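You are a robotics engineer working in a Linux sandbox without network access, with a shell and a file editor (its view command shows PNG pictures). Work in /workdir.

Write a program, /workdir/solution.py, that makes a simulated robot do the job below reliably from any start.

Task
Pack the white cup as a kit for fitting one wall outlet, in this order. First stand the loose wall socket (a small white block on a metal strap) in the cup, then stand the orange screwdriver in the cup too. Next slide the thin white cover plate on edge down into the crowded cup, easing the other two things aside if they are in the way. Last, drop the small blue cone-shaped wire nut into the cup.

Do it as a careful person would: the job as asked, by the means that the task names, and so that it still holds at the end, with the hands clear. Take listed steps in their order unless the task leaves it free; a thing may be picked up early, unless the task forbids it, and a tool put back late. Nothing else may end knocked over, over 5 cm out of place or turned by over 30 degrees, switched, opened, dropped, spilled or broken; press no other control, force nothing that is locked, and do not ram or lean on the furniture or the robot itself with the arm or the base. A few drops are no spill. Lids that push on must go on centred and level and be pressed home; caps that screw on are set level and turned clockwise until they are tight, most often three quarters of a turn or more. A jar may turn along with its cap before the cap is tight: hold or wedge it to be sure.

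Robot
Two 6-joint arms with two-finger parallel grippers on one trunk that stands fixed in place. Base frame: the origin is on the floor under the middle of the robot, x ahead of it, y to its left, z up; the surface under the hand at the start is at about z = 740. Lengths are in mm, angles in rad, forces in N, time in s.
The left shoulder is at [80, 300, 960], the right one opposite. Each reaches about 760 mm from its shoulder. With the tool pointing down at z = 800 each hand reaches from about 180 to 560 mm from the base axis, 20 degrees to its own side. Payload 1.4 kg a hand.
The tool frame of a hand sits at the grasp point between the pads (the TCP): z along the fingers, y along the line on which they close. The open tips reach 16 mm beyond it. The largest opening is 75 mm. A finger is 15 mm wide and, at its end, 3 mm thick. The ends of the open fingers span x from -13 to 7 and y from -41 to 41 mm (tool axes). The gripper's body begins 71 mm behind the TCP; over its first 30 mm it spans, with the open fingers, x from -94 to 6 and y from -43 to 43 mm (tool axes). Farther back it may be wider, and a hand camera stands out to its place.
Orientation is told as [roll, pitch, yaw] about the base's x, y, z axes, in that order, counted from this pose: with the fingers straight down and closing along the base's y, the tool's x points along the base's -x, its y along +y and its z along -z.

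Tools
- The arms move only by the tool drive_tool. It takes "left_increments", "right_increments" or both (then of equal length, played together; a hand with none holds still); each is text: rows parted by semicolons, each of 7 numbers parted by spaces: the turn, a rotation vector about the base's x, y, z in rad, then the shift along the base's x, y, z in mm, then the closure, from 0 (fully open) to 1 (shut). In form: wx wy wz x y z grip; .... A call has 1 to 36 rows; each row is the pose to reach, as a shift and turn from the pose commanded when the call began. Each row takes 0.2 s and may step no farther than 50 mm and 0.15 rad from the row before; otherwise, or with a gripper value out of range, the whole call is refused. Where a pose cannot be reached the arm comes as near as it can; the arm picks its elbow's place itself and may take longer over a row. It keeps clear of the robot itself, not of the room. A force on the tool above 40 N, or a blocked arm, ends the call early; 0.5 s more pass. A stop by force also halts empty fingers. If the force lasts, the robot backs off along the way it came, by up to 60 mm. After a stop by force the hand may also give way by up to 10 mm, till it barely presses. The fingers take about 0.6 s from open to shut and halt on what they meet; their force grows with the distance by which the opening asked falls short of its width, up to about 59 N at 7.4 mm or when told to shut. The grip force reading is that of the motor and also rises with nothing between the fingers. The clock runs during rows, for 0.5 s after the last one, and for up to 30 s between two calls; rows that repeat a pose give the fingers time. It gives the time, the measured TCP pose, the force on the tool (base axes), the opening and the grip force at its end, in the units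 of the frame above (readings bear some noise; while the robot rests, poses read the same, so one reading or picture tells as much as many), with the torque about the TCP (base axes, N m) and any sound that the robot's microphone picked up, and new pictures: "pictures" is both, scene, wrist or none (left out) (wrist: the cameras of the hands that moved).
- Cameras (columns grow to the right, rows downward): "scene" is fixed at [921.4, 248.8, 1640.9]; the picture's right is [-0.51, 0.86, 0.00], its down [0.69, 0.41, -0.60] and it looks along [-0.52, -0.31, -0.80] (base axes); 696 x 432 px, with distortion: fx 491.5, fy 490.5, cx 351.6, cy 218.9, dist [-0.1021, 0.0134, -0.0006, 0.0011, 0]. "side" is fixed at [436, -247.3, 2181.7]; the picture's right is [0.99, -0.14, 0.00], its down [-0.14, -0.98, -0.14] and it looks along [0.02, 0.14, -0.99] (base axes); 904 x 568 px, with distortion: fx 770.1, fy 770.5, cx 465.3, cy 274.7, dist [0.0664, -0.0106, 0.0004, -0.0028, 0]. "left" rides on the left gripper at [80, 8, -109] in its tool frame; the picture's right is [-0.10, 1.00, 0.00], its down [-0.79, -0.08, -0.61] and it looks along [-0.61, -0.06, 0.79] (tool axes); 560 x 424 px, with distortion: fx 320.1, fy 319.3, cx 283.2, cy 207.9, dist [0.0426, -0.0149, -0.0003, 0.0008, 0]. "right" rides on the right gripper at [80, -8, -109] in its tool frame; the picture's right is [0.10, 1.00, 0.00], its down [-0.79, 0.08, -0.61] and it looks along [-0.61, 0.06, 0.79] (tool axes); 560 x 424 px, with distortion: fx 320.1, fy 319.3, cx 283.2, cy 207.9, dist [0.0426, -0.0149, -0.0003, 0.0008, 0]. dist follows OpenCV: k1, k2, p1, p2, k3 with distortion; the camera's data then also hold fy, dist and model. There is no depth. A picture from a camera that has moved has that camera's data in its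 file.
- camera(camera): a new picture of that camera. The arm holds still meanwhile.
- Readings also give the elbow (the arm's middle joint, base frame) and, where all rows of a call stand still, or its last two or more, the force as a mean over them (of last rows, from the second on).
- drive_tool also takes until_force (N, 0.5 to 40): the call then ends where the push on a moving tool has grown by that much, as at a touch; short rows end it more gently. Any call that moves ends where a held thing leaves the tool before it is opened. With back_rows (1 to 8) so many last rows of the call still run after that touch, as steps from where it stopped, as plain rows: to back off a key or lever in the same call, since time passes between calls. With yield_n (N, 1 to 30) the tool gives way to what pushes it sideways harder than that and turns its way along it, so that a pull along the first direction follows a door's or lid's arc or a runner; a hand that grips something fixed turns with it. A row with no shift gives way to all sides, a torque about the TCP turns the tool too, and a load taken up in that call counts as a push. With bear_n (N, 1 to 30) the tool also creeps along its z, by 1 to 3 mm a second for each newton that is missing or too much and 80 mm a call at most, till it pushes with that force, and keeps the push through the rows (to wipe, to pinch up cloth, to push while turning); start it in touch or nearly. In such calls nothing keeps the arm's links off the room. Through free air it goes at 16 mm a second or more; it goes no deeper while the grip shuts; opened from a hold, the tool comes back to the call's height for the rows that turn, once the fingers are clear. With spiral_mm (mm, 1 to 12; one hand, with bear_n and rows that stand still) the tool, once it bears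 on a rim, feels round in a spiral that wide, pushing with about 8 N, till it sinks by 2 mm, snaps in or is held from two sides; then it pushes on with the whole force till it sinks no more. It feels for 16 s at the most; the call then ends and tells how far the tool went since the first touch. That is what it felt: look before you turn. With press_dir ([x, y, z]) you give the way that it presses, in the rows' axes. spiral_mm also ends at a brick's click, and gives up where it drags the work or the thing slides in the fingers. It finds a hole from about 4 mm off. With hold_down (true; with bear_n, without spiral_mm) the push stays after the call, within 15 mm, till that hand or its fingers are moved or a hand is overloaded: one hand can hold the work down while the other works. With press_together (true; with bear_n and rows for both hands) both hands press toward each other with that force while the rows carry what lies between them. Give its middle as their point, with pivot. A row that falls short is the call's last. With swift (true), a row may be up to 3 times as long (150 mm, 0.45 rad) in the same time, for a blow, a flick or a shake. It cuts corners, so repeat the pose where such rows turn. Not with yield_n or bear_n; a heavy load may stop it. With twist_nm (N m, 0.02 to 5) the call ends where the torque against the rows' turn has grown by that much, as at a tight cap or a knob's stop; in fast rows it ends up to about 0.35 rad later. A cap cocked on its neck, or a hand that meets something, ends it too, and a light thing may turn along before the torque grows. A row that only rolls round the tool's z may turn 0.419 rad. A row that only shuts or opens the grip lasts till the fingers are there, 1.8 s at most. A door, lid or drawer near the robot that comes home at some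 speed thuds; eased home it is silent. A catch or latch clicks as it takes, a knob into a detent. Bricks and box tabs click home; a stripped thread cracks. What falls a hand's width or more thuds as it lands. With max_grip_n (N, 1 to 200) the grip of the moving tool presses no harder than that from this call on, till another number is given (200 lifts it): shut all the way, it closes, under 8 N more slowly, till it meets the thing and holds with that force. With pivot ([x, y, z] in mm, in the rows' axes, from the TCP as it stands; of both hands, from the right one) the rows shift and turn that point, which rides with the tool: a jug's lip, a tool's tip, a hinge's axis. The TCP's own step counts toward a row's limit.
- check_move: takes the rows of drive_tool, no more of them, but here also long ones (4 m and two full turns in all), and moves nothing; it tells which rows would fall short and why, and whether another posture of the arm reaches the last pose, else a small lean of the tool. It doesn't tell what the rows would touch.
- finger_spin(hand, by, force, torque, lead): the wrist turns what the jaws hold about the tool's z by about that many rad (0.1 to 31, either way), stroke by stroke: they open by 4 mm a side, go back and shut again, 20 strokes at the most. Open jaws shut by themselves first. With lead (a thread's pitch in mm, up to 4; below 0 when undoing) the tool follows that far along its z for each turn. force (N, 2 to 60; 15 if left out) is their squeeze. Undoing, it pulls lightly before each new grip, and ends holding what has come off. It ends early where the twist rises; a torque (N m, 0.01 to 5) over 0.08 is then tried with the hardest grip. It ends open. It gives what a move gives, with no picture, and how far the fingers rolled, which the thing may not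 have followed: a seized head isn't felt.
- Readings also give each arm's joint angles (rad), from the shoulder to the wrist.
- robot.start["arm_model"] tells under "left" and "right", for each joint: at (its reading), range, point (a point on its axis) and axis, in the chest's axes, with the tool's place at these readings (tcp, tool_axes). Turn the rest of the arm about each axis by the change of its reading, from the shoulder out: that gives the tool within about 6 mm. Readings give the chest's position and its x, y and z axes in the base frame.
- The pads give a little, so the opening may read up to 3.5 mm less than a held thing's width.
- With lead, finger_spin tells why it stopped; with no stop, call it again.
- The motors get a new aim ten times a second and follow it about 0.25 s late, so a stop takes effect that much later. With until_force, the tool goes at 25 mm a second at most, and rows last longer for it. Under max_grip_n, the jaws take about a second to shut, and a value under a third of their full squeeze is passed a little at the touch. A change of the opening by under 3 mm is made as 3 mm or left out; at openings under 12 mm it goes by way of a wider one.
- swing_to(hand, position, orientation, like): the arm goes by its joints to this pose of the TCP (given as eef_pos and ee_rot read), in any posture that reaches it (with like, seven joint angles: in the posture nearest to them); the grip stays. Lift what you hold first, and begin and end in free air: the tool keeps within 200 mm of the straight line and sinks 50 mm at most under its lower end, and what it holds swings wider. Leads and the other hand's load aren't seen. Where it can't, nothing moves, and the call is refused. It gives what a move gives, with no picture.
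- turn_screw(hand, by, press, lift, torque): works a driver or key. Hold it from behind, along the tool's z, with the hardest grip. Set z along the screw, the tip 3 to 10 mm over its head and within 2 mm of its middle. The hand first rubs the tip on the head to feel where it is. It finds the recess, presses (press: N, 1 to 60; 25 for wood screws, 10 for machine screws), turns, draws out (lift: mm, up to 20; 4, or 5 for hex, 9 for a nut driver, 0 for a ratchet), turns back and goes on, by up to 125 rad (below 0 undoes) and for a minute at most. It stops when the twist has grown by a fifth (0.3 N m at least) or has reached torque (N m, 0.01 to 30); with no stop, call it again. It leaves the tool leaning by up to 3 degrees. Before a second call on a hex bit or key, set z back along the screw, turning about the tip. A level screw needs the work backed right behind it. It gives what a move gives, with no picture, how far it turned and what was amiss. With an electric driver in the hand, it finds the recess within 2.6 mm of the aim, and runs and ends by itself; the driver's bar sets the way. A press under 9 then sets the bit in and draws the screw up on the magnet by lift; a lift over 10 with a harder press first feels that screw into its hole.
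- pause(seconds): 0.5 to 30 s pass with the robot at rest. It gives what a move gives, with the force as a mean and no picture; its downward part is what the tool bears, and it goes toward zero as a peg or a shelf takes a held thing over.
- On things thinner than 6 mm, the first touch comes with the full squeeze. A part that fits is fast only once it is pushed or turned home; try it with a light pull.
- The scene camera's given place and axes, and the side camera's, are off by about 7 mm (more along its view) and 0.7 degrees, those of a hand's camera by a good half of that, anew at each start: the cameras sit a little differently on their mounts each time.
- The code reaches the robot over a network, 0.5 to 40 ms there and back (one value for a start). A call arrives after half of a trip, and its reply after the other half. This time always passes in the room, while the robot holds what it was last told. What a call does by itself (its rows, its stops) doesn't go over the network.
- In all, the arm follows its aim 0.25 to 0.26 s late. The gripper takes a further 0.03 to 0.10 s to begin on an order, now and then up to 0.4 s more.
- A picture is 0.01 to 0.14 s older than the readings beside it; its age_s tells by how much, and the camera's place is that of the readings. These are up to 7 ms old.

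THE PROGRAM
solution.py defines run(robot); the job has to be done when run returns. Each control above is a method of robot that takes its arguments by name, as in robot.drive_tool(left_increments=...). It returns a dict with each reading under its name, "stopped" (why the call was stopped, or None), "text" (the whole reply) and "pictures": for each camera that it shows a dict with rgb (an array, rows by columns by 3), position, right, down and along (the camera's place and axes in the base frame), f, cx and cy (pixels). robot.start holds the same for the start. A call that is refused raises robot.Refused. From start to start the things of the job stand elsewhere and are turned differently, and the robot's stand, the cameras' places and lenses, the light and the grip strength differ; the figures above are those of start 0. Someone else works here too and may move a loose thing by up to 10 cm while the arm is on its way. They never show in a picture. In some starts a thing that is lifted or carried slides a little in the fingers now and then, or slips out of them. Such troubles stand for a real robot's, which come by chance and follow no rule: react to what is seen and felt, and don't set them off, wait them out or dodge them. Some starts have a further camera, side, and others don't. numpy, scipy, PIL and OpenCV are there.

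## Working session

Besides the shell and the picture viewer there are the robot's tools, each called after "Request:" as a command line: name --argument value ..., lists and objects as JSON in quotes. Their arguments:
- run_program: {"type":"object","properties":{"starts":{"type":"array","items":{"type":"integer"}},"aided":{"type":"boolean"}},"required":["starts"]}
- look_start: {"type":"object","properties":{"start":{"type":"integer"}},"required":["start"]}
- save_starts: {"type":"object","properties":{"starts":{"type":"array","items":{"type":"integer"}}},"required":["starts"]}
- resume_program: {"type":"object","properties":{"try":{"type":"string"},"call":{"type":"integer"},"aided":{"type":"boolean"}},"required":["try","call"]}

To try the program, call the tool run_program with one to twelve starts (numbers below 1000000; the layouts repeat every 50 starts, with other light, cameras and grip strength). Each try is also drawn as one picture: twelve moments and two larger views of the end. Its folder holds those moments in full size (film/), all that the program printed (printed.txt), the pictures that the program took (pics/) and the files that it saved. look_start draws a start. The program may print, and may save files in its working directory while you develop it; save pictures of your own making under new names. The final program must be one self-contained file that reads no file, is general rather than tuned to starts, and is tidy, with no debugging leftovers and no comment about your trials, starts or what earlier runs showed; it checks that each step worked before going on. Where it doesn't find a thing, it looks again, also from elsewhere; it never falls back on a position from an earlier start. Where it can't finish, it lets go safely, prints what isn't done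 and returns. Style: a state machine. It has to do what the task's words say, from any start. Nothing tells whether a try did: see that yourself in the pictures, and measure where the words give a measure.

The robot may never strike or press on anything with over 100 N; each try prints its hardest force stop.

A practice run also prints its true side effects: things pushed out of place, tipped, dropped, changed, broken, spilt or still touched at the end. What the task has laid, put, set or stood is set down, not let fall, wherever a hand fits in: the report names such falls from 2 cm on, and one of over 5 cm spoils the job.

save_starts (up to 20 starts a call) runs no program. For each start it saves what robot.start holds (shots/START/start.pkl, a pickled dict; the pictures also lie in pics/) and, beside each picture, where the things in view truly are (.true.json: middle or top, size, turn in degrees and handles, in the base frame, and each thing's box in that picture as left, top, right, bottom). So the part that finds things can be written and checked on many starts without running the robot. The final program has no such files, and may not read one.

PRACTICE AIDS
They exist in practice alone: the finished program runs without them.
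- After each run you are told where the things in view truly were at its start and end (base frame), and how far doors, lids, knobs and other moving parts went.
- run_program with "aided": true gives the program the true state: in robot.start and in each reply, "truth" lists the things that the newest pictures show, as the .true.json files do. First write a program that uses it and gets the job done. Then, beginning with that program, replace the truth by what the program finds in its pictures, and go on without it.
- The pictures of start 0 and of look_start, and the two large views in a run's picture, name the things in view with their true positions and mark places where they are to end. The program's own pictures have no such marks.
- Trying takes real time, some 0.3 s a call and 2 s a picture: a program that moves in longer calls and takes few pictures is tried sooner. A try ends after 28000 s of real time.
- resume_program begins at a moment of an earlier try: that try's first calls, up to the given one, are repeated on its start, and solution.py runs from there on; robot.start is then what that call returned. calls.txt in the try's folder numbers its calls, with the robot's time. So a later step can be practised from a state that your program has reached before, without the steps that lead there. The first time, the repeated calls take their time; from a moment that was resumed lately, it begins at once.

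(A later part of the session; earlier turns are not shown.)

```bash
cd /workdir; cat dev/src/01_geometry.py dev/src/02_shapes.py
```

```text
"""Pack a cup with a wall socket, a screwdriver, a cover plate and a wire nut.

Things are found by fitting their outlines to the camera pictures. Each fit also refines a model
of the arm's own errors, so that the hands go where the things truly are. The left hand packs the
cup; the right hand fetches the screwdriver and hands it over. The socket and the screwdriver are
leant against the cup's far wall, the plate goes down across the middle, and the nut drops into
the near half. The job is a state machine (class Job). Lengths are in mm, angles in rad.
"""
import contextlib
import copy
import itertools
import math

import cv2
import numpy as np

TABLE = 740.0
RIM = TABLE + 110.0
FLOOR = TABLE + 4.0
UP = np.array([0.0, 0.0, 1.0])
DEG = math.pi / 180
SIDES = {'left': 1, 'right': -1}


class Trouble(Exception):
    """A step did not work."""
    weight = 1


class Unreachable(Trouble):
    """An arm could not take a pose."""


class Missing(Trouble):
    """A search of the whole bench did not find a thing."""
    weight = 5


# ------------------------------------------------------------------------------------ geometry

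def turn(vector):
    return cv2.Rodrigues(np.array(vector, float))[0]


def turn_vector(rotation):
    return cv2.Rodrigues(np.array(rotation, float))[0].ravel()


def about_x(angle):
    return turn([angle, 0, 0])


def about_y(angle):
    return turn([0, angle, 0])


def about_z(angle):
    return turn([0, 0, angle])


def norm(vector):
    return float(np.linalg.norm(vector))


def heading(angle):
    return np.array([math.cos(angle), math.sin(angle), 0.0])


def bearing(vector):
    return math.atan2(vector[1], vector[0])


def lattice(xs, ys, zs):
    return np.array(list(itertools.product(xs, ys, zs)), float)


def skew(v):
    return np.array([[0, -v[2], v[1]], [v[2], 0, -v[0]], [-v[1], v[0], 0]])


class Pose:
    """A place p and axes R (as columns). A twist is a shift and a turn about p, in outer axes."""

    def __init__(self, p=(0, 0, 0), R=np.eye(3)):
        self.p = np.array(p, float)
        self.R = np.array(R, float)

    def __matmul__(self, other):
        if isinstance(other, Pose):
            return Pose(self.p + self.R @ other.p, self.R @ other.R)
        return np.asarray(other, float) @ self.R.T + self.p

    def __add__(self, shift):
        return Pose(self.p + shift, self.R)

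    def __sub__(self, shift):
        return Pose(self.p - shift, self.R)

    def inverse(self):
        return Pose(-self.p @ self.R, self.R.T)

    def twisted(self, twist):
        return Pose(self.p + twist[:3], turn(twist[3:]) @ self.R)

    def twist_to(self, other):
        return np.r_[other.p - self.p, turn_vector(other.R @ self.R.T)]

    def turned_about(self, point, rotation):
        return Pose(point + rotation @ (self.p - point), rotation @ self.R)


def line(start, end, step, angle):
    """Even steps from one pose to another, none over this length and angle."""
    twist = start.twist_to(end)
    count = max(1, math.ceil(max(norm(twist[:3]) / step, norm(twist[3:]) / angle)))
    return [start.twisted(twist * k / count) for k in range(1, count + 1)]


def carry_twist(origin, point):
    """The matrix that restates a twist about origin as one about point."""
    matrix = np.eye(6)
    matrix[:3, 3:] = -skew(point - origin)
    return matrix


FINGERS_DOWN = np.diag([-1.0, 1.0, -1.0])


def tool_axes(yaw, pitch=0.0):
    """Fingers that close level, pitched from straight down toward the heading yaw."""
    return about_z(yaw) @ about_y(-pitch) @ FINGERS_DOWN


# ---------------------------------------------------------------------------------- kinematics

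JOINT_RANGE = np.array([[-2.583, 3.019], [-1.536, 2.059], [0.035, 3.054],
                        [-1.536, 1.536], [0.035, 3.107], [-2.059, 2.059]])
UPPER_ARM = 264.0
FOREARM = math.hypot(245, 60)
FOREARM_BEND = math.atan2(60, 245)
SQUARE_POSTURE = np.array([0, 0, math.pi / 2, 0, math.pi / 2, 0])
SQUARE_AXES = np.array([[0.0, 0, 1], [0, 1, 0], [-1, 0, 0]])


def shoulder(side):
    return np.array([60.0, 300.0 * SIDES[side], 919.0])


def outward(side, point):
    """The heading from an arm's first joint to a point."""
    return bearing(point - shoulder(side))


def forward(side, joints):
    """The tool's pose at these joint angles, with each joint's place and axis."""
    s = SIDES[side]
    points = np.array([[60, 0, 919], [80, 0, 960], [80, 0, 1224], [325, 0, 1284], [399, 0, 1284],
                       [434.3, 0, 1284], [565.3, 0, 1240]]) + [0, 300 * s, 0]
    axes = np.array([[0, 0, -s], [0, 1, 0], [0, 1, 0], [0, 1, 0], [0, 0, -s], [-s, 0, 0]], float)
    tool = SQUARE_AXES
    for i, change in enumerate(joints - SQUARE_POSTURE):
        rotation = turn(axes[i] * change)
        points[i + 1:] = (points[i + 1:] - points[i]) @ rotation.T + points[i]
        axes[i + 1:] = axes[i + 1:] @ rotation.T
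        tool = rotation @ tool
    return Pose(points[6], tool), points[:6], axes


def inverse(side, pose):
    """Joint angles for a pose, and their least distance from a limit (below 0: out of reach)."""
    s = SIDES[side]
    wrist = pose @ [-44, 0, -166.3] - shoulder(side)
    azimuth = bearing(wrist)
    local = about_z(-azimuth) @ pose.R
    pitch = math.atan2(-local[2, 2], local[0, 2])
    yaw = math.asin(max(-1.0, min(1.0, local[1, 2])))
    out = math.hypot(wrist[0], wrist[1]) - 20 - 74 * math.cos(pitch)
    up = wrist[2] - 41 + 74 * math.sin(pitch)
    cosine = (out * out + up * up - UPPER_ARM ** 2 - FOREARM ** 2) / (2 * UPPER_ARM * FOREARM)
    elbow = math.acos(max(-1.0, min(1.0, cosine)))
    lift = math.atan2(up, out) + math.atan2(FOREARM * math.sin(elbow),
                                            UPPER_ARM + FOREARM * math.cos(elbow))
    bend = math.remainder(pitch + lift - elbow - FOREARM_BEND, 2 * math.pi)
    rest = (about_y(pitch) @ about_z(yaw) @ SQUARE_AXES).T @ local
    joints = np.array([-s * azimuth, math.pi / 2 - lift, elbow + FOREARM_BEND, bend,
                       math.pi / 2 - s * yaw, -s * bearing(rest[:, 0])])
    if abs(cosine) > 1:
        return joints, 1 - abs(cosine)
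    return joints, min(elbow / 2, (joints - JOINT_RANGE[:, 0]).min(),
                       (JOINT_RANGE[:, 1] - joints).min())


def jacobian(tool, points, axes):
    return np.vstack([np.cross(axes, tool.p - points).T, axes.T])


def droop(tool, points, axes):
    """How far each joint gives under the arm's weight, up to a common factor."""
    weights = [((points[1] + points[2]) / 2, 1.2), ((points[2] + points[3]) / 2, 1.0),
               (points[4], 0.45), (points[5], 0.35), (tool @ [-20, 0, -70], 0.7)]
    torques = [sum(np.cross(at - points[j], -UP * mass) for at, mass in weights[j - 1:]) @ axes[j]
               for j in range(1, 6)]
    return np.r_[0, torques] * [0, 1, 1, 4, 4, 4] * 0.00981 * DEG


# -------------------------------------------------------------------------------------- shapes
# An outline is an array of rows: point (3), tangent (3), sign, plane. The sign tells whether the
# picture's plane is higher to the left of the tangent (1) or to its right (-1), or how likely so.
# A long thing's x runs along it, toward the end that goes down into the cup.

LIGHT, WARMTH, GREEN = range(3)


def stroke(start, end, count, sign, plane=LIGHT):
    start, end = np.array(start, float), np.array(end, float)
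    points = start + np.outer((np.arange(count) + 0.5) / count, end - start)
    tangent = (end - start) / norm(end - start)
    return np.c_[points, np.tile([*tangent, sign, plane], (count, 1))]


def arc(centre, radius, start, end, count, sign, plane=LIGHT):
    angles = start + (end - start) * (np.arange(count) + 0.5) / count
    cos, sin, zero = np.cos(angles), np.sin(angles), np.zeros(count)
    return np.c_[np.c_[cos, sin, zero] * radius + centre, -sin, cos, zero, zero + sign, zero + plane]


def placed(outline, pose):
    return np.c_[pose @ outline[:, :3], outline[:, 3:6] @ pose.R.T, outline[:, 6:]]


def rounded_box(centre, length, width, radius, sign, spacing):
    parts = []
    for k in range(4):
        a, b = (length / 2, width / 2) if k % 2 == 0 else (width / 2, length / 2)
        side = stroke([a, radius - b, 0], [a, b - radius, 0],
                      max(2, round(2 * (b - radius) / spacing)), sign)
        corner = arc([a - radius, b - radius, 0], radius, 0, math.pi / 2,
                     int(1.5 * radius / spacing), sign)
        parts.append(placed(np.vstack([side, corner]), Pose(centre, about_z(k * math.pi / 2))))
    return np.vstack(parts)


def flanks(low, high, eye, count, sign, plane=LIGHT):
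    """Both flanks of a cone about z, given as (z, radius) at its ends, as the eye sees them."""
    parts = []
    for s in (1, -1):
        angle = bearing(eye) + s * math.acos(min(1.0, low[1] / norm(eye[:2])))
        ends = [heading(angle) * radius + UP * z for z, radius in (low, high)]
        parts.append(stroke(*ends[::s], count, sign, plane))
    return np.vstack(parts)


def collar(z, radius, eye, count, sign, plane=LIGHT):
    """The part of a circle about z that faces the eye; its left is toward +z."""
    return arc(UP * z, radius, bearing(eye) - 1.0, bearing(eye) + 1.0, count, sign, plane)


def dome(z, radius, eye, start, end, count):
    """A part of the edge of an orange ball on z; angles count from the side toward -z."""
    sight = (eye - UP * z) / norm(eye - UP * z)
    across = np.cross(UP, sight) / norm(np.cross(UP, sight))
    return placed(arc([0, 0, 0], radius, start, end, count, 1, WARMTH),
                  Pose(UP * z, np.c_[np.cross(across, sight), across, sight]))


Z_ALONG_X = Pose(R=about_y(math.pi / 2))
PLATE_EDGES = np.vstack([rounded_box([0, 0, 0.7], 114, 70, 3, 1, 5.5)]
                        + [rounded_box([x, 0, 1.5], 27, 32, 10, -1, 5) for x in (-19.5, 19.5)])
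SOCKET_FACES = np.vstack([rounded_box([x, 0, 11.3], 27.7, 32.6, 3, 1, 3.5) for x in (-19.3, 19.3)])
SOCKET_STRAP = np.vstack([stroke([38 * s, y, 7.2], [51 * s, y, 7.2], 3, 0)
                          for s in (1, -1) for y in (9, -9)]
                         + [stroke([x, -8, 7.2], [x, 8, 7.2], 4, 0) for x in (52, -52)])
CUP_RIM = np.vstack([arc([0, 0, 0], 41.0, 0, 2 * math.pi, 40, -0.6),
                     arc([0, 0, 0], 49.0, 0, 2 * math.pi, 40, 0.4)])
MOUTH = CUP_RIM[:40, :3] + UP * (RIM - FLOOR)


def plate_outline(eye):
    return PLATE_EDGES


def plate_silhouette(eye):
    """The plate's edges seen aslant: the back edge of a wall that faces the eye, else its front."""
    rows = PLATE_EDGES.copy()
    walls = np.cross(rows[:, 3:6], UP) * rows[:, 6:7]
    facing = ((eye - rows[:, :3]) * walls).sum(1) * eye[2] > 0
    rows[:, 2] = np.where(facing, -3.0, 2.4)
    return rows


def socket_outline(eye):
    return np.vstack([SOCKET_FACES, SOCKET_STRAP])


def cup_outline(eye):
    return np.vstack([CUP_RIM, flanks((-104, 39.8), (-20, 43.6), eye, 12, 0),
                      collar(-5.7, 49.0, eye, 12, 0), collar(-110, 39.0, eye, 8, 0)])


def driver_outline(eye):
    eye = Z_ALONG_X.inverse() @ eye
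    return placed(np.vstack([
        dome(-86.5, 15.8, eye, -0.7, 0.7, 5), flanks((-94, 15.2), (-87, 16.4), eye, 2, 1, WARMTH),
        collar(-86, 16.3, eye, 6, -1, WARMTH), flanks((-83, 16.4), (-52, 16.4), eye, 8, -1),
        flanks((-50, 16.3), (-25, 13.4), eye, 7, -1), collar(-22, 13.0, eye, 6, 1, WARMTH),
        flanks((-18, 12.4), (-5, 13.3), eye, 4, 1, WARMTH), dome(-7, 13.5, eye, 1.75, 2.45, 3),
        dome(-7, 13.5, eye, -2.45, -1.75, 3), flanks((12, 2.8), (85, 2.8), eye, 6, 0),
        flanks((90, 2.8), (99, 2.6), eye, 3, -1)]), Z_ALONG_X)


def finger_outline(opening):
    parts = []
    for s in (1, -1):
        tip, knee, root, inner_tip, inner_root = np.array(
            [[7.5, 1.6, 12.5], [7.8, 6.1, -14], [8, 23, -56], [-4.2, -0.7, 12], [-46, 0.5, -35]]
        ) * [1, s, 1] + [0, s * opening / 2, 0]
        parts += [stroke(tip, knee, 8, s), stroke(knee, root, 14, s),
                  stroke(inner_tip, inner_root, 14, -s)]
    return np.vstack(parts)


def gripper_hulls(opening):
    """Convex parts that together cover what a hand's camera sees of its own gripper."""
    finger = np.array([[8, 1.6, 14], [8, 6, -14], [8, 25, -56], [8, 25, -70], [-60, 0, -50],
                       [-4, -0.6, 13], [7, -0.2, 14]])
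    rail = np.array([[x, y, z] for x, z in ((8, -62), (-50, -56), (8, -100)) for y in (-60, 60)])
    return [rail] + [finger * [1, s, 1] + [0, s * opening / 2, 0] for s in (1, -1)]


class Shape:
    """What is known of a thing: its outline, how it rests, and how much room it takes."""

    def __init__(self, outline, height, half, proof, pattern=None, repeat=None):
        self.outline = outline      # as seen from a point in the thing's own axes
        self.height = height        # of its origin when it rests on the table
        self.half = np.array(half)  # half its length and width, and its top over the table
        self.proof = proof          # the least score of a sighting that is believed
        self.pattern = pattern      # the level part of the outline, to search by
        self.repeat = repeat        # the turn after which it looks the same


SHAPES = {
    'cup': Shape(cup_outline, RIM, (49, 49, 122), 0.45, CUP_RIM, 1e-3),
    'socket': Shape(socket_outline, TABLE + 12.3, (52, 19, 25), 0.58, SOCKET_FACES, math.pi),
    'plate': Shape(plate_outline, TABLE + 3, (57, 35, 6), 0.56, PLATE_EDGES, math.pi),
    'screwdriver': Shape(driver_outline, TABLE + 15, (102, 17, 32), 0.55, repeat=2 * math.pi),
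    'nut': Shape(None, TABLE + 11, (12, 12, 25), 0.4),
}

# The cup's axes: x away from the left shoulder, z up from its floor.
FOOT = {'socket': [52, 0, 7.2], 'screwdriver': [102, 0, 0], 'plate': [57, 0, 0], 'nut': [0, 0, 0]}
STANDING = np.array([[0.0, 0, -1], [0, -1, 0], [-1, 0, 0]])


def stood(name, foot, lean=(0, 0)):
    """A thing with its foot on a place in the cup, leaning toward x and y by so many degrees."""
    axes = turn(np.array([-lean[1], lean[0], 0]) * DEG) @ STANDING
    return Pose(foot, axes) @ Pose(FOOT[name]).inverse()


def stances(name):
    """The ways in which a thing may have come to rest in the cup."""
    if name == 'socket':
        yaws = range(-30, 31, 10)
        poses = [stood(name, (17 - 1.3 * lean, 0, 0), (lean, 0)) for lean in range(2, 43, 5)]
    elif name == 'screwdriver':
        yaws = range(0, 360, 8)
        poses = [stood(name, (28 - 2.05 * lean, 0, 0), (lean, 0)) for lean in (12, 20, 28)]
    else:
        yaws = range(-40, 41, 8)
        poses = [stood(name, (-4, 0, 0), (lean, 0)) for lean in range(-8, 11, 2)]
    return [Pose(R=about_z(yaw * DEG)) @ pose for yaw in yaws for pose in poses]


class Clutter:
    """A thing to keep off: its colour, the corners of what has that colour, and its bulk."""

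    def __init__(self, colour, corners, yaws, bulk):
        self.colour, self.corners, self.yaws = colour, corners, yaws
        self.bulk = bulk            # parts, as half length, half width, border and height


CLUTTER = {
    'laser level': Clutter('green', np.vstack([lattice((-51, 51), (-29, 29), (12,)),
                                               lattice((-45, 45), (-24, 24), (93,))]),
                           np.arange(0, 180, 45) * DEG,
                           [(47, 24, 6, 96), (30, 30, 9, 60), (54, 29, 6, 14), (8, 0, 14, 108)]),
    'tape': Clutter('red', np.vstack([arc(UP * z, 50, 0, 2 * math.pi, 16, 0)[:, :3]
                                      for z in (0, 30)]), (0,), [(0, 0, 51, 31)]),
}
```

```bash
cd /workdir; cat dev/src/03_vision.py dev/src/04_bench.py
```

```text
# -------------------------------------------------------------------------------------- vision

BENCH = np.array([[200.0, -520.0], [800.0, 700.0]])
CELL = 2.0
FAINT_SLOPE = 0.012
FAINT_NEAR = 0.04       # seen from close by, mere shading is as steep as this
SIZE_DOUBT = 0.006


def sample(image, pixels):
    pixels = np.atleast_2d(pixels).astype(np.float32)
    flat = pixels.reshape(-1, pixels.shape[-2], 2)
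    values = cv2.remap(image, flat[..., 0], flat[..., 1], cv2.INTER_LINEAR)
    return values.reshape(pixels.shape[:-1] + image.shape[2:])


def slopes(plane):
    return np.dstack([cv2.Sobel(plane, cv2.CV_32F, 1, 0), cv2.Sobel(plane, cv2.CV_32F, 0, 1)]) / 8


def directions(slope, faint=FAINT_SLOPE):
    return slope / (np.hypot(slope[..., :1], slope[..., 1:]) + np.float32(faint))


def camera_pose(picture):
    u, _, v = np.linalg.svd(np.array([picture['right'], picture['down'], picture['along']]).T)
    return Pose(picture['position'], u @ v)


class Camera:
    """A camera's lens and pose, and the part of its picture that nothing known hides."""

    def __init__(self, picture, pose):
        self.pose = pose
        self.focal = np.array([picture['f'], picture.get('fy', picture['f'])])
        self.middle = np.array([picture['cx'], picture['cy']])
        self.lens = np.array(picture.get('dist', np.zeros(5)), float)
        self.clear = np.zeros(picture['rgb'].shape[:2], np.float32)
        self.clear[3:-3, 3:-3] = 1

    def project(self, points):
        local = (points - self.pose.p) @ self.pose.R
        depth = np.maximum(local[..., 2], 1.0)
        x, y = np.clip(local[..., 0] / depth, -1.3, 1.3), np.clip(local[..., 1] / depth, -1.3, 1.3)
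        k1, k2, p1, p2 = self.lens[:4]
        rr = x * x + y * y
        scale = 1 + k1 * rr + k2 * rr * rr
        return np.stack([x * scale + 2 * p1 * x * y + p2 * (rr + 2 * x * x),
                         y * scale + 2 * p2 * x * y + p1 * (rr + 2 * y * y)],
                        -1) * self.focal + self.middle

    def ray(self, pixel):
        flat = cv2.undistortPoints(((np.array(pixel, float) - self.middle) / self.focal)
                                   .reshape(1, 1, 2), np.eye(3), self.lens).ravel()
        return self.pose.R @ [*flat, 1]

    def on_level(self, pixel, height):
        ray = self.ray(pixel)
        return self.pose.p + ray * (height - self.pose.p[2]) / min(ray[2], -1e-3)

    def shows(self, points):
        return sample(self.clear, self.project(np.atleast_2d(points))) > 0.9

    def cover(self, points, border=1):
        """The part of the picture that these points' hull takes up."""
        mask, hull = np.zeros_like(self.clear), cv2.convexHull(self.project(points).astype(np.int32))
        return cv2.polylines(cv2.fillConvexPoly(mask, hull, 1), [hull], True, 1, border)

    def blind(self, points):
        """Leave out the part of the picture that lies behind these points' hull."""
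        self.clear *= 1 - self.cover(points, 7)


class View(Camera):
    """A picture, as planes of lightness and colour with their slopes."""

    def __init__(self, picture, pose, faint=FAINT_SLOPE):
        super().__init__(picture, pose)
        self.faint = faint
        logs = np.log(cv2.GaussianBlur(picture['rgb'].astype(np.float32), (0, 0), 0.9) + 12)
        red, green, blue = logs.transpose(2, 0, 1)
        self.planes = np.dstack([logs.mean(2), red - blue, green - (red + blue) / 2])
        self.planes -= np.median(self.planes, axis=(0, 1))
        self.slopes = np.dstack([slopes(self.planes[..., LIGHT]),
                                 slopes(cv2.GaussianBlur(self.planes[..., WARMTH], (0, 0), 0.8))])
        self.fields = {}

    def edges(self, outline):
        """Where an outline falls in the picture, and the normals to its left."""
        pixels = self.project(outline[:, :3])
        along = self.project(outline[:, :3] + outline[:, 3:6]) - pixels
        along /= np.linalg.norm(along, axis=1, keepdims=True) + 1e-9
        return pixels, np.c_[along[:, 1], -along[:, 0]]

    def agreement(self, outline, pixels, normals, field=None):
        """The picture's slope across an outline, with the sign that the outline expects."""
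        slope = sample(self.slopes if field is None else field, pixels)
        slope = np.where(outline[:, 7:8] == LIGHT, slope[..., :2], slope[..., 2:])
        across = slope[..., 0] * normals[:, 0] + slope[..., 1] * normals[:, 1]
        along = slope[..., 0] * normals[:, 1] - slope[..., 1] * normals[:, 0]
        sign = outline[:, 6]
        return sign * across + (1 - np.abs(sign)) * (np.abs(across) - np.abs(along))

    def field(self, blur):
        """The slopes, each scaled to nearly unit length unless it is faint."""
        if blur not in self.fields:
            slope = cv2.GaussianBlur(self.slopes, (0, 0), blur) if blur else self.slopes
            faint = self.faint / (1 + blur)
            both = np.dstack([directions(slope[..., :2], faint),
                              directions(slope[..., 2:], 2 * faint)])
            self.fields[blur] = both * self.clear[..., None]
        return self.fields[blur]


class Sighting:
    """A fitted pose, the covariance of its twist, and how well the picture bears it out."""

    def __init__(self, pose, covariance, score, share):
        self.pose, self.covariance, self.score, self.share = pose, covariance, score, share


def outline_at(view, outline, pose):
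    return placed(outline(pose.inverse() @ view.pose.p), pose)


def best_match(view, outline, poses, shifts, blur=1.3, play=math.inf):
    """Of some poses, each tried with all these shifts, the one that fits best.

    Shifts longer than the play count as less likely.
    """
    scores = []
    for pose in poses:
        rows = outline_at(view, outline, pose)
        pixels = view.project(rows[:, :3] + shifts[:, None])
        agreement = view.agreement(rows, pixels, view.edges(rows)[1], view.field(blur))
        scores.append(agreement @ (0.7 + 0.3 * np.abs(rows[:, 6])) - ((shifts / play) ** 2).sum(1))
    which, where = np.unravel_index(np.argmax(scores), np.shape(scores))
    return poses[which] + shifts[where]


def slide(view, outline, poses, across, along):
    """Of some poses, shifted across and along the line of sight, the one that fits best."""
    sight = poses[0].p - view.pose.p
    steps = max(2, min(10, round(across * view.focal[0] / norm(sight) / 2)))
    axes = [view.pose.R[:, 0] * across, view.pose.R[:, 1] * across, sight / norm(sight) * along]
    grid = np.linspace(-1, 1, 2 * steps + 1)
    return best_match(view, outline, poses, lattice(grid, grid, np.linspace(-1, 1, 7)) @ axes)


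def swivel(view, outline, pose, reach):
    """Turn a pose about the camera, by up to so many pixels, to where it fits best."""
    rows = outline_at(view, outline, pose)
    pixels, normals = view.edges(rows)
    shifts = np.array(list(itertools.product(range(-reach, reach + 1, 2), repeat=2)))
    scores = view.agreement(rows, pixels + shifts[:, None], normals, view.field(2)).sum(1)
    a, b = (view.ray(view.project(pose.p) + shift) for shift in (0, shifts[scores.argmax()]))
    return pose.turned_about(view.pose.p, turn(np.cross(a, b) / norm(a) / norm(b)))


def fit(view, outline, guess, spread, reaches=(5, 4, 3, 2.5, 2, 2)):
    """Draw a pose onto the picture's edges; spread is how far (mm, degrees) it may be off."""
    pose, prior = guess, np.diag((np.array(spread) * [1, 1, 1, DEG, DEG, DEG]) ** -2.0)
    for reach in reaches:
        rows = outline_at(view, outline, pose)
        pixels, normals = view.edges(rows)
        offsets = np.arange(-reach, reach + 0.1, 0.25)
        line = pixels + offsets[:, None, None] * normals
        sideways = normals[:, ::-1] * [1.5, -1.5]
        strength = sum(view.agreement(rows, line + k * sideways, normals) for k in (-1, 0, 1)) / 3
        peaks = np.zeros_like(strength)
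        peaks[1:-1] = strength[1:-1] * ((strength[1:-1] >= strength[2:])
                                        & (strength[1:-1] >= strength[:-2]))
        best = (peaks * np.exp(-0.5 * (offsets / reach) ** 2)[:, None]).argmax(0)
        trust = np.clip(peaks[best, np.arange(len(rows))] / 0.02, 0, 1) * view.shows(rows[:, :3])
        trust *= (0.7 + 0.3 * np.abs(rows[:, 6])) * np.where(rows[:, 7] == LIGHT, 1, 0.7)
        pull = np.stack([((view.project(rows[:, :3] + axis * 0.1) - pixels) * normals).sum(1) * 10
                         for axis in np.eye(3)], 1)
        design = np.c_[pull, np.cross(rows[:, :3] - pose.p, pull)]
        step = np.zeros(6)
        for soft in (reach, reach / 2, 0.7, 0.7):
            weights = trust ** 2 / (1 + ((offsets[best] - design @ step) / soft) ** 2) / 0.7 ** 2
            information = design.T * weights @ design + prior
            step = np.linalg.solve(information, design.T @ (weights * offsets[best])
                                   - prior @ guess.twist_to(pose))
        pose = pose.twisted(step)
    rows = outline_at(view, outline, pose)
    shown = view.shows(rows[:, :3])
    score = view.agreement(rows, *view.edges(rows), view.field(0)).sum() / max(shown.sum(), 20)
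    covariance = np.linalg.inv(information)
    covariance[:3, :3] += np.outer(pose.p - view.pose.p, pose.p - view.pose.p) * SIZE_DOUBT ** 2
    return Sighting(pose, covariance, score, shown.mean())


def bench_grid(window, height):
    xs, ys = (np.arange(window[0][k], window[1][k], CELL) for k in (0, 1))
    return np.dstack([*np.meshgrid(xs, ys), np.full((len(ys), len(xs)), height)])


def pattern_guesses(view, shape, window, count):
    """Resting poses at which a level pattern best matches the picture, seen from above."""
    height = shape.height + shape.pattern[:, 2].mean()
    margin = shape.half[0] + 10
    grid = bench_grid(window + [[-margin], [margin]], height)
    pixels = view.project(grid)
    clear = cv2.erode(sample(view.clear, pixels), np.ones((3, 3)))
    fineness = view.focal[0] * CELL / max(view.pose.p[2] - height, 60.0)
    light = cv2.GaussianBlur(view.planes[..., LIGHT], (0, 0), max(0.3, fineness / 2))
    field = directions(slopes(cv2.GaussianBlur(sample(light, pixels), (0, 0), 0.7)))
    field = cv2.GaussianBlur(field * clear[..., None], (0, 0), 0.9)
    half = int(margin / CELL)
    best, best_yaw = np.full(clear.shape, -1.0), np.zeros(clear.shape)
    for yaw in np.arange(0, shape.repeat, 7.5 * DEG):
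        rows = placed(shape.pattern, Pose(R=about_z(yaw)))
        kernel = np.zeros((2 * half + 1, 2 * half + 1, 2), np.float32)
        cells = np.round(rows[:, :2] / CELL).astype(int) + half
        np.add.at(kernel, (cells[:, 1], cells[:, 0]), np.c_[-rows[:, 4], rows[:, 3]] * rows[:, 6:7])
        score = sum(cv2.filter2D(field[..., k], -1, kernel[..., k]) for k in (0, 1)) / len(rows)
        best_yaw[score > best] = yaw
        best = np.maximum(best, score)
    best[~inside(grid, window)] = -1
    guesses = []
    for _ in range(count):
        row, column = np.unravel_index(best.argmax(), best.shape)
        guesses.append(Pose([*grid[row, column, :2], shape.height], about_z(best_yaw[row, column])))
        best[max(0, row - 5):row + 6, max(0, column - 5):column + 6] = -1
    return guesses


def inside(points, window):
    return ((points[..., :2] >= window[0]) & (points[..., :2] <= window[1])).all(-1)


COLOURS = {
    'orange': lambda warmth, green: (warmth > 0.5) & (green > -0.2) & (green < 0.04),
    'blue': lambda warmth, green: (warmth < -0.27) & (green < 0.04),
    'red': lambda warmth, green: (warmth > 0.45) & (green < -0.24),
    'green': lambda warmth, green: green > 0.3,
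}


def blobs(view, colour, height, window=BENCH):
    """Patches of a colour, each as its place at this height, its area in mm2 and its pixels."""
    mask = COLOURS[colour](view.planes[..., WARMTH], view.planes[..., GREEN]) & (view.clear > 0)
    mask = cv2.morphologyEx(mask.astype(np.uint8), cv2.MORPH_CLOSE, np.ones((3, 3)))
    count, labels, stats, middles = cv2.connectedComponentsWithStats(mask)
    found = []
    for k in range(1, count):
        place = view.on_level(middles[k], height)
        if stats[k, 4] >= 6 and inside(place, window):
            scale = (place - view.pose.p) @ view.pose.R[:, 2] / view.focal[0]
            found.append((place, stats[k, 4] * scale ** 2, np.argwhere(labels == k)[:, ::-1]))
    return found


def driver_guesses(view, shape, window):
    """Poses that put the screwdriver's neck on an orange patch and its grip on a dark bar."""
    bar = np.array([[[x, y, 0] for x in range(-68, -20, 6)] for y in (0, 26, -26)], float)
    ranked = []
    for neck, area, _ in blobs(view, 'orange', shape.height + 2, window):
        if 60 < area < 1300:
            poses = [Pose([*neck[:2], shape.height], about_z(yaw))
                     for yaw in np.arange(0, 360, 3) * DEG]
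            pixels = view.project(np.array([pose @ bar for pose in poses]))
            light, clear = sample(view.planes, pixels)[..., LIGHT], sample(view.clear, pixels)
            contrast = (light[:, 1:] - light[:, :1]) * clear[:, 1:] * clear[:, :1]
            darkness = np.tanh(2 * contrast).mean((1, 2))
            darkness = sum(np.roll(darkness, k) for k in range(-2, 3))
            for _ in range(2):
                k = darkness.argmax()
                ranked.append((darkness[k], poses[k] @ Pose([8, 0, 0])))
                darkness[np.arange(k - 10, k + 11) % len(poses)] = -9
    return [pose for dark, pose in sorted(ranked, key=lambda item: -item[0])[:5] if dark > 0.5]


def nut_sightings(view, shape, window):
    sightings = []
    for place, area, pixels in blobs(view, 'blue', shape.height, window):
        scale = (place - view.pose.p) @ view.pose.R[:, 2] / view.focal[0]
        extent = 4 * math.sqrt(np.linalg.eigvalsh(np.cov(pixels.T))[1]) * scale
        if 70 < area < 650 and extent < 45:
            score = 0.9 - 0.4 * abs(math.log(area / 280))
            covariance = np.diag([scale + 1] * 3 + [1] * 3) ** 2
            covariance[:3, :3] += np.outer(place - view.pose.p, place - view.pose.p)
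            sightings.append(Sighting(Pose(place), covariance, score, 1.0))
    return sightings


def home_in(view, shape, guess, across):
    """Fit a resting thing to the picture from a rough guess."""
    along = min(25, max(across, 0.08 * norm(guess.p - view.pose.p)))
    yaws = (0,) if shape.repeat < DEG else (-8, -4, 0, 4, 8)
    guess = slide(view, shape.outline, [Pose(guess.p, about_z(a * DEG) @ guess.R) for a in yaws],
                  across, along)
    guess = slide(view, shape.outline, [guess], 4, along / 3)
    level = fit(view, shape.outline, guess, (10, 10, 5, 1.5, 1.5, 6), (5, 4, 3))
    return fit(view, shape.outline, level.pose, (15, 15, 15, 5, 5, 5), (3, 2, 2))


def find(view, name, window=BENCH, expected=None):
    """Sightings of a thing at rest on the table within a window, the best first."""
    shape = SHAPES[name]
    if name == 'nut':
        sightings = nut_sightings(view, shape, window)
    else:
        guesses = (driver_guesses(view, shape, window) if shape.pattern is None
                   else pattern_guesses(view, shape, window, 4))
        sightings = [home_in(view, shape, guess, 8) for guess in guesses]
        if expected:
            sightings += [home_in(view, shape, expected, 18),
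                          home_in(view, shape, swivel(view, shape.outline, expected, 56), 6)]
    return sorted((s for s in sightings if s.share > 0.45), key=lambda s: -s.score)


def aloft(name):
    """A thing's outline for when it may be seen against any background."""
    def outline(eye):
        rows = plate_silhouette(eye) if name == 'plate' else SHAPES[name].outline(eye)
        rows[rows[:, 7] == LIGHT, 6] *= 0.3
        return rows
    return outline


def find_in_fingers(view, name, guess, aside):
    """Fit a thing that the fingers are coming to, in the tool's axes."""
    poses = [guess.turned_about(guess @ [(guess.inverse().p)[0], 0, 0],
                                about_y(tip * DEG) @ about_z(swing * DEG))
             for tip in range(-28, 29, 4) for swing in (0, -4, 4)]
    steps = np.arange(-16, 17, 2)
    shifts = lattice(steps, steps[abs(steps) <= aside], steps)
    return fit(view, aloft(name), best_match(view, aloft(name), poses, shifts, 2, 10),
               (4, 2, 4, 2, 6, 2))


def find_held(view, name, tool, held):
    """Fit a thing in a hand that is seen from the side: where it was gripped, unless it has slid."""
    sightings = []
    for swing, slip in ((6, 8), (39, 22)):
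        poses = [tool @ held.turned_about(np.zeros(3), about_y(tip * DEG))
                 for tip in range(-swing, swing + 1, 3)]
        steps = np.arange(-slip, slip + 1, 2)
        guess = best_match(view, aloft(name), poses, lattice(steps, (0,), steps), play=12)
        sightings.append(fit(view, aloft(name), guess, (4, 1.5, 4, 1, 2.5, 1.5), (3, 2, 2)))
    gripped, slid = sightings
    return slid if slid.score > gripped.score + 0.06 else gripped


def find_in_cup(view, name):
    """Fit a thing that stands in the cup, in the cup's axes."""
    near = bearing(view.pose.p)
    view.clear *= 1 - view.cover(np.vstack([arc(UP * z, 49, near - 1.6, near + 1.6, 12, 0)[:, :3]
                                            for z in (0, RIM - FLOOR)])) * (1 - view.cover(MOUTH))
    steps = (-4, -2, 0, 2, 4)
    guess = best_match(view, aloft(name), stances(name), lattice(steps, steps, (0,)))
    return fit(view, aloft(name), guess, (3, 3, 2, 3, 3, 3), (3, 2, 2))


def fit_silhouette(view, pixels, corners, start, yaws):
    """The pose on the table at which a convex body best covers a patch of pixels."""
    patch = np.zeros(view.clear.shape, np.uint8)
    cv2.fillConvexPoly(patch, cv2.convexHull(pixels.astype(np.int32)), 1)
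    patch, clear = patch[::2, ::2], view.clear[::2, ::2] > 0

    def pose(state):
        return Pose([state[0], state[1], TABLE], about_z(state[2]))

    def misfit(state):
        cover = np.zeros(patch.shape, np.uint8)
        hull = cv2.convexHull((view.project(pose(state) @ corners) * 4).astype(np.int32))
        cv2.fillConvexPoly(cover, hull, 1, shift=3)
        return ((cover != patch) & clear).sum() / patch.sum()

    def descend(state):
        for step in (16, 16, 8, 8, 8, 4, 4, 4, 2, 2, 1):
            moves = np.vstack([np.zeros(3), np.eye(3), -np.eye(3)]) * [step, step, step * DEG]
            state = min(state + moves, key=misfit)
        return state

    best = min((descend(np.r_[start[:2], yaw]) for yaw in yaws), key=misfit)
    return pose(best), misfit(best)


def find_clutter(view, name):
    """Where a thing stands that the hands must keep off, if the picture shows it well."""
    kind = CLUTTER[name]
    patches = [blob for blob in blobs(view, kind.colour, TABLE + kind.corners[:, 2].mean(),
                                      BENCH - [[0, 0], [120, 0]]) if blob[1] > 1200]
    if patches:
        place, _, pixels = max(patches, key=lambda blob: blob[1])
        pose, misfit = fit_silhouette(view, pixels, kind.corners, place, kind.yaws)
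        if misfit < 0.6 and view.shows(pose @ kind.corners).mean() > 0.55:
            return Sighting(pose, None, 1 - misfit, 1.0)
    return None


# ------------------------------------------------------------------------- what is known so far

# An arm's errors: six joint offsets, a shift of the whole arm, and how much it droops.
ERROR_MEAN = np.r_[np.zeros(6), 2.0, 0.0, 3.5, 0.06]
ERROR_SPREAD = np.r_[np.array([0.6, 0.7, 0.6, 2.6, 1.8, 2.3]) * DEG, 3.0, 3.0, 3.0, 0.05]
LOOK_NOISE = np.diag([0.9, 0.9, 0.9, 0.3 * DEG, 0.3 * DEG, 0.3 * DEG]) ** 2
HOME_LEVERS = {side: jacobian(*forward(side, inverse(side, Pose([395, 300 * s, 885],
                                                                FINGERS_DOWN))[0]))[:3]
               for side, s in SIDES.items()}


class Bench:
    """A Kalman filter over both arms' errors and the places (x, y, yaw) of the resting things."""

    def __init__(self):
        self.slots = {side: np.arange(10) + 10 * k for k, side in enumerate(SIDES)}
        self.slots.update({name: np.arange(3) + 20 + 3 * k for k, name in enumerate(SHAPES)})
        self.state = np.r_[ERROR_MEAN, ERROR_MEAN, np.zeros(3 * len(SHAPES))]
        self.covariance = np.diag(np.r_[ERROR_SPREAD, ERROR_SPREAD, np.ones(3 * len(SHAPES))] ** 2)
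        self.known = set()
        self.clutter = {}

    def errors(self, side, joints):
        """What the joints' readings lack, and the shift of the whole arm."""
        error = self.state[self.slots[side]]
        return (error[:6] + error[9] * droop(*forward(side, joints)),
                error[6:9] - HOME_LEVERS[side] @ error[:6])

    def true_pose(self, side, read):
        joints = inverse(side, read)[0]
        offsets, shift = self.errors(side, joints)
        return forward(side, joints + offsets)[0] + shift

    def joints_for(self, side, pose):
        """The joint readings that put the tool truly at a pose, and their margin of reach."""
        offsets, shift = self.errors(side, inverse(side, pose)[0])
        joints, margin = inverse(side, pose - shift)
        joints = joints - offsets
        return joints, min(margin + 0.03, (joints - JOINT_RANGE[:, 0]).min(),
                           (JOINT_RANGE[:, 1] - joints).min()) if margin > 0 else margin

    def pose(self, name):
        x, y, yaw = self.state[self.slots[name]]
        return Pose([x, y, SHAPES[name].height], about_z(yaw))

    def put(self, name, pose, spread=20.0):
        """Take it that a thing lies about here, whatever was known of it."""
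        slot = self.slots[name]
        self.state[slot] = *pose.p[:2], bearing(pose.R[:, 0])
        self.covariance[slot, :] = self.covariance[:, slot] = 0
        self.covariance[slot, slot] = np.array([spread, spread, spread / 50]) ** 2
        self.known.add(name)

    def loosen(self, name, spread):
        """Allow that a thing may have been nudged."""
        slot = self.slots[name][:2]
        self.covariance[slot, slot] += spread ** 2

    def observe(self, name, sighting, side, read):
        """Take in a hand camera's sighting. Tells whether it suits a thing at rest on the table."""
        before = self.state.copy(), self.covariance.copy(), set(self.known)
        if name in self.known and self.update(name, sighting, side, read, 30):
            return True
        self.put(name, sighting.pose, 40.0)
        if self.update(name, sighting, side, read, 45):
            return True
        self.state, self.covariance, self.known = before
        return False

    def update(self, name, sighting, side, read, gate):
        slot, seen = self.slots[name], sighting.pose
        yaw = self.state[slot[2]]
        if SHAPES[name].repeat:
            period = SHAPES[name].repeat
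            self.state[slot[2]] += period * round((bearing(seen.R[:, 0]) - yaw) / period)
        tool, points, axes = forward(side, inverse(side, read)[0])
        levers = jacobian(tool, points, axes)
        effect = np.c_[levers, np.eye(6, 3), levers @ droop(tool, points, axes)]
        effect[:3, :6] -= HOME_LEVERS[side]
        carry = carry_twist(tool.p, seen.p)
        design = np.zeros((6, len(self.state)))
        design[:, self.slots[side]] = -carry @ effect
        design[[0, 1, 5], slot] = 1
        surprise = self.pose(name).twist_to(seen)
        noise = 2 * sighting.covariance + carry @ LOOK_NOISE @ carry.T
        expected = design @ self.covariance @ design.T + noise
        misfit = surprise @ np.linalg.solve(expected, surprise)
        if misfit > gate:
            return False
        expected += noise * max(0.0, misfit / 10 - 1)
        gain = self.covariance @ design.T @ np.linalg.inv(expected)
        self.state += gain @ surprise
        self.covariance -= gain @ design @ self.covariance
        self.covariance = (self.covariance + self.covariance.T) / 2
        return True
```

```bash
cd /workdir; cat dev/x3.py dev/ed.py dev/tr.sh; cat dev/mk.py; ls runs | tail -20
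```

```text
STATES='begin follow_cup seat_plate find_cup locate choose approach grasp shift hand_over carry align stand_socket stand_screwdriver slide_plate ease_aside drop_nut inspect recover finish survey'.split()
LOGF=open('trace.txt','w');say=print
def print(*a):
    say(*a,file=LOGF,flush=True)
    if str(a[0]).startswith(('Setback','Not in','The cup','   STOP')): say(*a)
class TJob(Job):
    def run(s):
        spy=s.robot
        for k in [k for k in dir(Job) if k in STATES]:
            def w(f=getattr(s,k),k=k):
                print('%3d %5.0fs %s %s'%(len(spy.log)-1+spy.base,spy.last.get('clock',0),k,s.todo[0] if s.todo else ''));spy.snap(s,k);return f()
            setattr(s,k,w)
        o=s.bench.observe
        def obs(name,seen,side,read):
            pre=seen.pose.p-s.bench.pose(name).p;ok=o(name,seen,side,read)
            print('      #%d see %s %.2f/%.2f'%(len(spy.log)-1,name,seen.score,seen.share),'' if ok else 'REJECTED','pre',pre,'err',(s.bench.pose(name).p-spy.T[name].p)[:2] if name in spy.T else '');return ok
        s.bench.observe=obs
        if hasattr(s,'first'): s.begin=getattr(s,s.__dict__.pop('first'))
        Job.run(s)
    def sight(s,hand,name,radius,*a):
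        ok=Job.sight(s,hand,name,radius,*a)
        if not ok:
            view=a[0](hand.view()) if a else hand.view()
            e=s.bench.pose(name);print('      #%d MISS'%(len(s.robot.log)-1),name,radius,['%.2f'%x.score for x in find(view,name,np.array([e.p[:2]-radius,e.p[:2]+radius]),e)[:2]])
        return ok
    def incup(s,*names):
        spy=s.robot
        if not spy.raw: return ''
        c=spy.raw['cup'];C=Pose([*spy.T['cup'].p[:2],FLOOR],about_z(s.facing));out='cup err %s %s'%((s.cup_frame().inverse()@C.p*-1)[:2],'z%d'%c['top'][2] if c.get('top',[0,0,744])[2]>744 else '')
        for n in names:
            t=spy.raw[n];c=C.inverse()@np.array(t.get('centre',t.get('top')));out+=' | %s %s t%s'%(n[:3],c.round().astype(int),t.get('tilt'))
            if n=='screwdriver' and t.get('handles'): d=C.inverse()@np.array(t['handles'][0]);out+=' h%s b%.0f'%(d.round().astype(int),math.degrees(bearing(d-c)))
        return out
    def inhand(s,h,name,P):
        t=s.robot.raw.get(name);o='est c %s slant %.1f'%(P.p,math.degrees(math.atan2(P.R[0,0],P.R[2,0])))
        if t:
            c=h.pose.inverse()@np.array(t.get('centre',t.get('top')));o+=' TRUE c %s'%c
            if name=='screwdriver' and t.get('handles'): d=c-h.pose.inverse()@np.array(t['handles'][0]);o+=' slant %.1f'%math.degrees(math.atan2(d[0],d[2]))
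            else: o+=' tilt %s est %.0f'%(t.get('tilt'),math.degrees(math.acos((h.pose@P).R[2,2])))
        return o
    def trace(s,tag,*a):
        spy=s.robot;n='      #%d '%(len(spy.log)-1)+tag
        if tag=='load':
            t=a[0].load.pose.twist_to(a[1].pose);print(n,'%.2f/%.2f still %.2f'%(a[1].score,a[1].share,a[2].score),t[:3],np.degrees(t[3:]),s.inhand(a[0],a[0].load.name,a[1].pose))
        elif tag=='meet':
            t=a[2].twist_to(a[1].pose);print(n,'%.2f/%.2f'%(a[1].score,a[1].share),t[:3],np.degrees(t[3:]),s.inhand(a[0],'screwdriver',a[1].pose))
        elif tag=='watch':
            t=(a[2]@a[0].load.pose).twist_to(a[1].pose);C=a[1].pose
            print(n,'%.2f/%.2f'%(a[1].score,a[1].share),t[:3],np.degrees(t[3:]),'mid',C.p,'lean %.1f'%math.degrees(-C.R[0,0]),s.incup(a[0].load.name))
        elif tag=='choose': print(n,'%.2f'%a[0],s.pick and (s.pick.side,s.pick.grasp.p.round(),round(math.degrees(math.acos(s.pick.grasp.R[0,2])))),s.spot and s.spot.p)
        elif tag in('at grasp','shifted'): print(n,'off',a[1].R.T@(a[0].pose.p-a[1].p),'z %.1f'%(a[0].pose.p-a[1].p)[2],spy.last[a[0].side+'_ft_force'])
        elif tag=='gripped': print(n,a[0].opening,spy.last[a[0].side+'_finger_force'])
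        elif tag=='inspect': print(n,a[1] and '%.2f/%.2f mid %s lean %s'%(a[1].score,a[1].share,a[1].pose.p.round(),np.degrees(-a[1].pose.R[:2,0]).round()),s.incup(*[m for m in ORDER if m not in s.todo[1:]][::-1]))
        elif tag=='note': print(n,*a)
        else:
            h=a[0];L=h.load;C=s.cup_frame().inverse()@h.pose@L.pose
            print(n,'foot',(C@FOOT[L.name]).round().astype(int),'mid',C.p.round().astype(int),s.incup(*[m for m in ORDER if m not in s.todo[1:]][::-1]))
def run(robot):
    spy=Spy(robot)
    try: (restore(TJob,spy) if SNAP else TJob(spy)).run()
    except Exception:
        import traceback;print(traceback.format_exc());raise
    finally: spy.save()
def sub(f,a,b,n=1):
    s=open('/workdir/dev/src/'+f).read();assert s.count(a)>=1,(f,a);assert n==0 or s.count(a)==n,(f,a,s.count(a));open('/workdir/dev/src/'+f,'w').write(s.replace(a,b))
def between(f,a,b,new):
    s=open('/workdir/dev/src/'+f).read();i=s.index(a);j=s.index(b,i) if b else len(s);open('/workdir/dev/src/'+f,'w').write(s[:i]+new+s[j:])
G,S,V,B,H,P,J='01_geometry.py 02_shapes.py 03_vision.py 04_bench.py 05_hand.py 06_plan.py 07_job.py'.split()
#!/bin/bash
# tr.sh RUN from-pattern nlines : compact trace
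sed -n "/$2/,\$p" /workdir/runs/$1/trace.txt | grep -v "see \|choose\|approach\|carry\|locate" | sed -e 's/cup err/ce/; s/  */ /g; s/\[ /[/g' | cut -c1-${4:-200} | head -${3:-60}
"""mk.py [RUN CALL STATE] [extra files]: practice build, optionally resuming from a snapshot"""
import sys,pickle,base64;sys.path.insert(0,'/workdir/dev')
import build
a=sys.argv[1:];snap=''
if a and not a[0].endswith('.py'):
    S=pickle.load(open('/workdir/runs/%s/snaps.pkl'%a[0],'rb'));k=(int(a[1]),a[2]);a=a[3:]
    snap='\nSNAP=(%d,%r)\n'%(k[0],base64.b64encode(S[k]).decode())
build.build(''.join(open(f).read() for f in ['/workdir/dev/x_common.py','/workdir/dev/x3.py']+a)+snap)
build.build('','/workdir/dev/sol.py')
015_start22
015_start4
015_start5
016_start22
016_start4
016_start5
017_start22
018_start22
019_start22
020_start22
021_start22
022_start22
023_start22
023_start4
023_start5
024_start22
025_start0
025_start22
025_start4
025_start7
```

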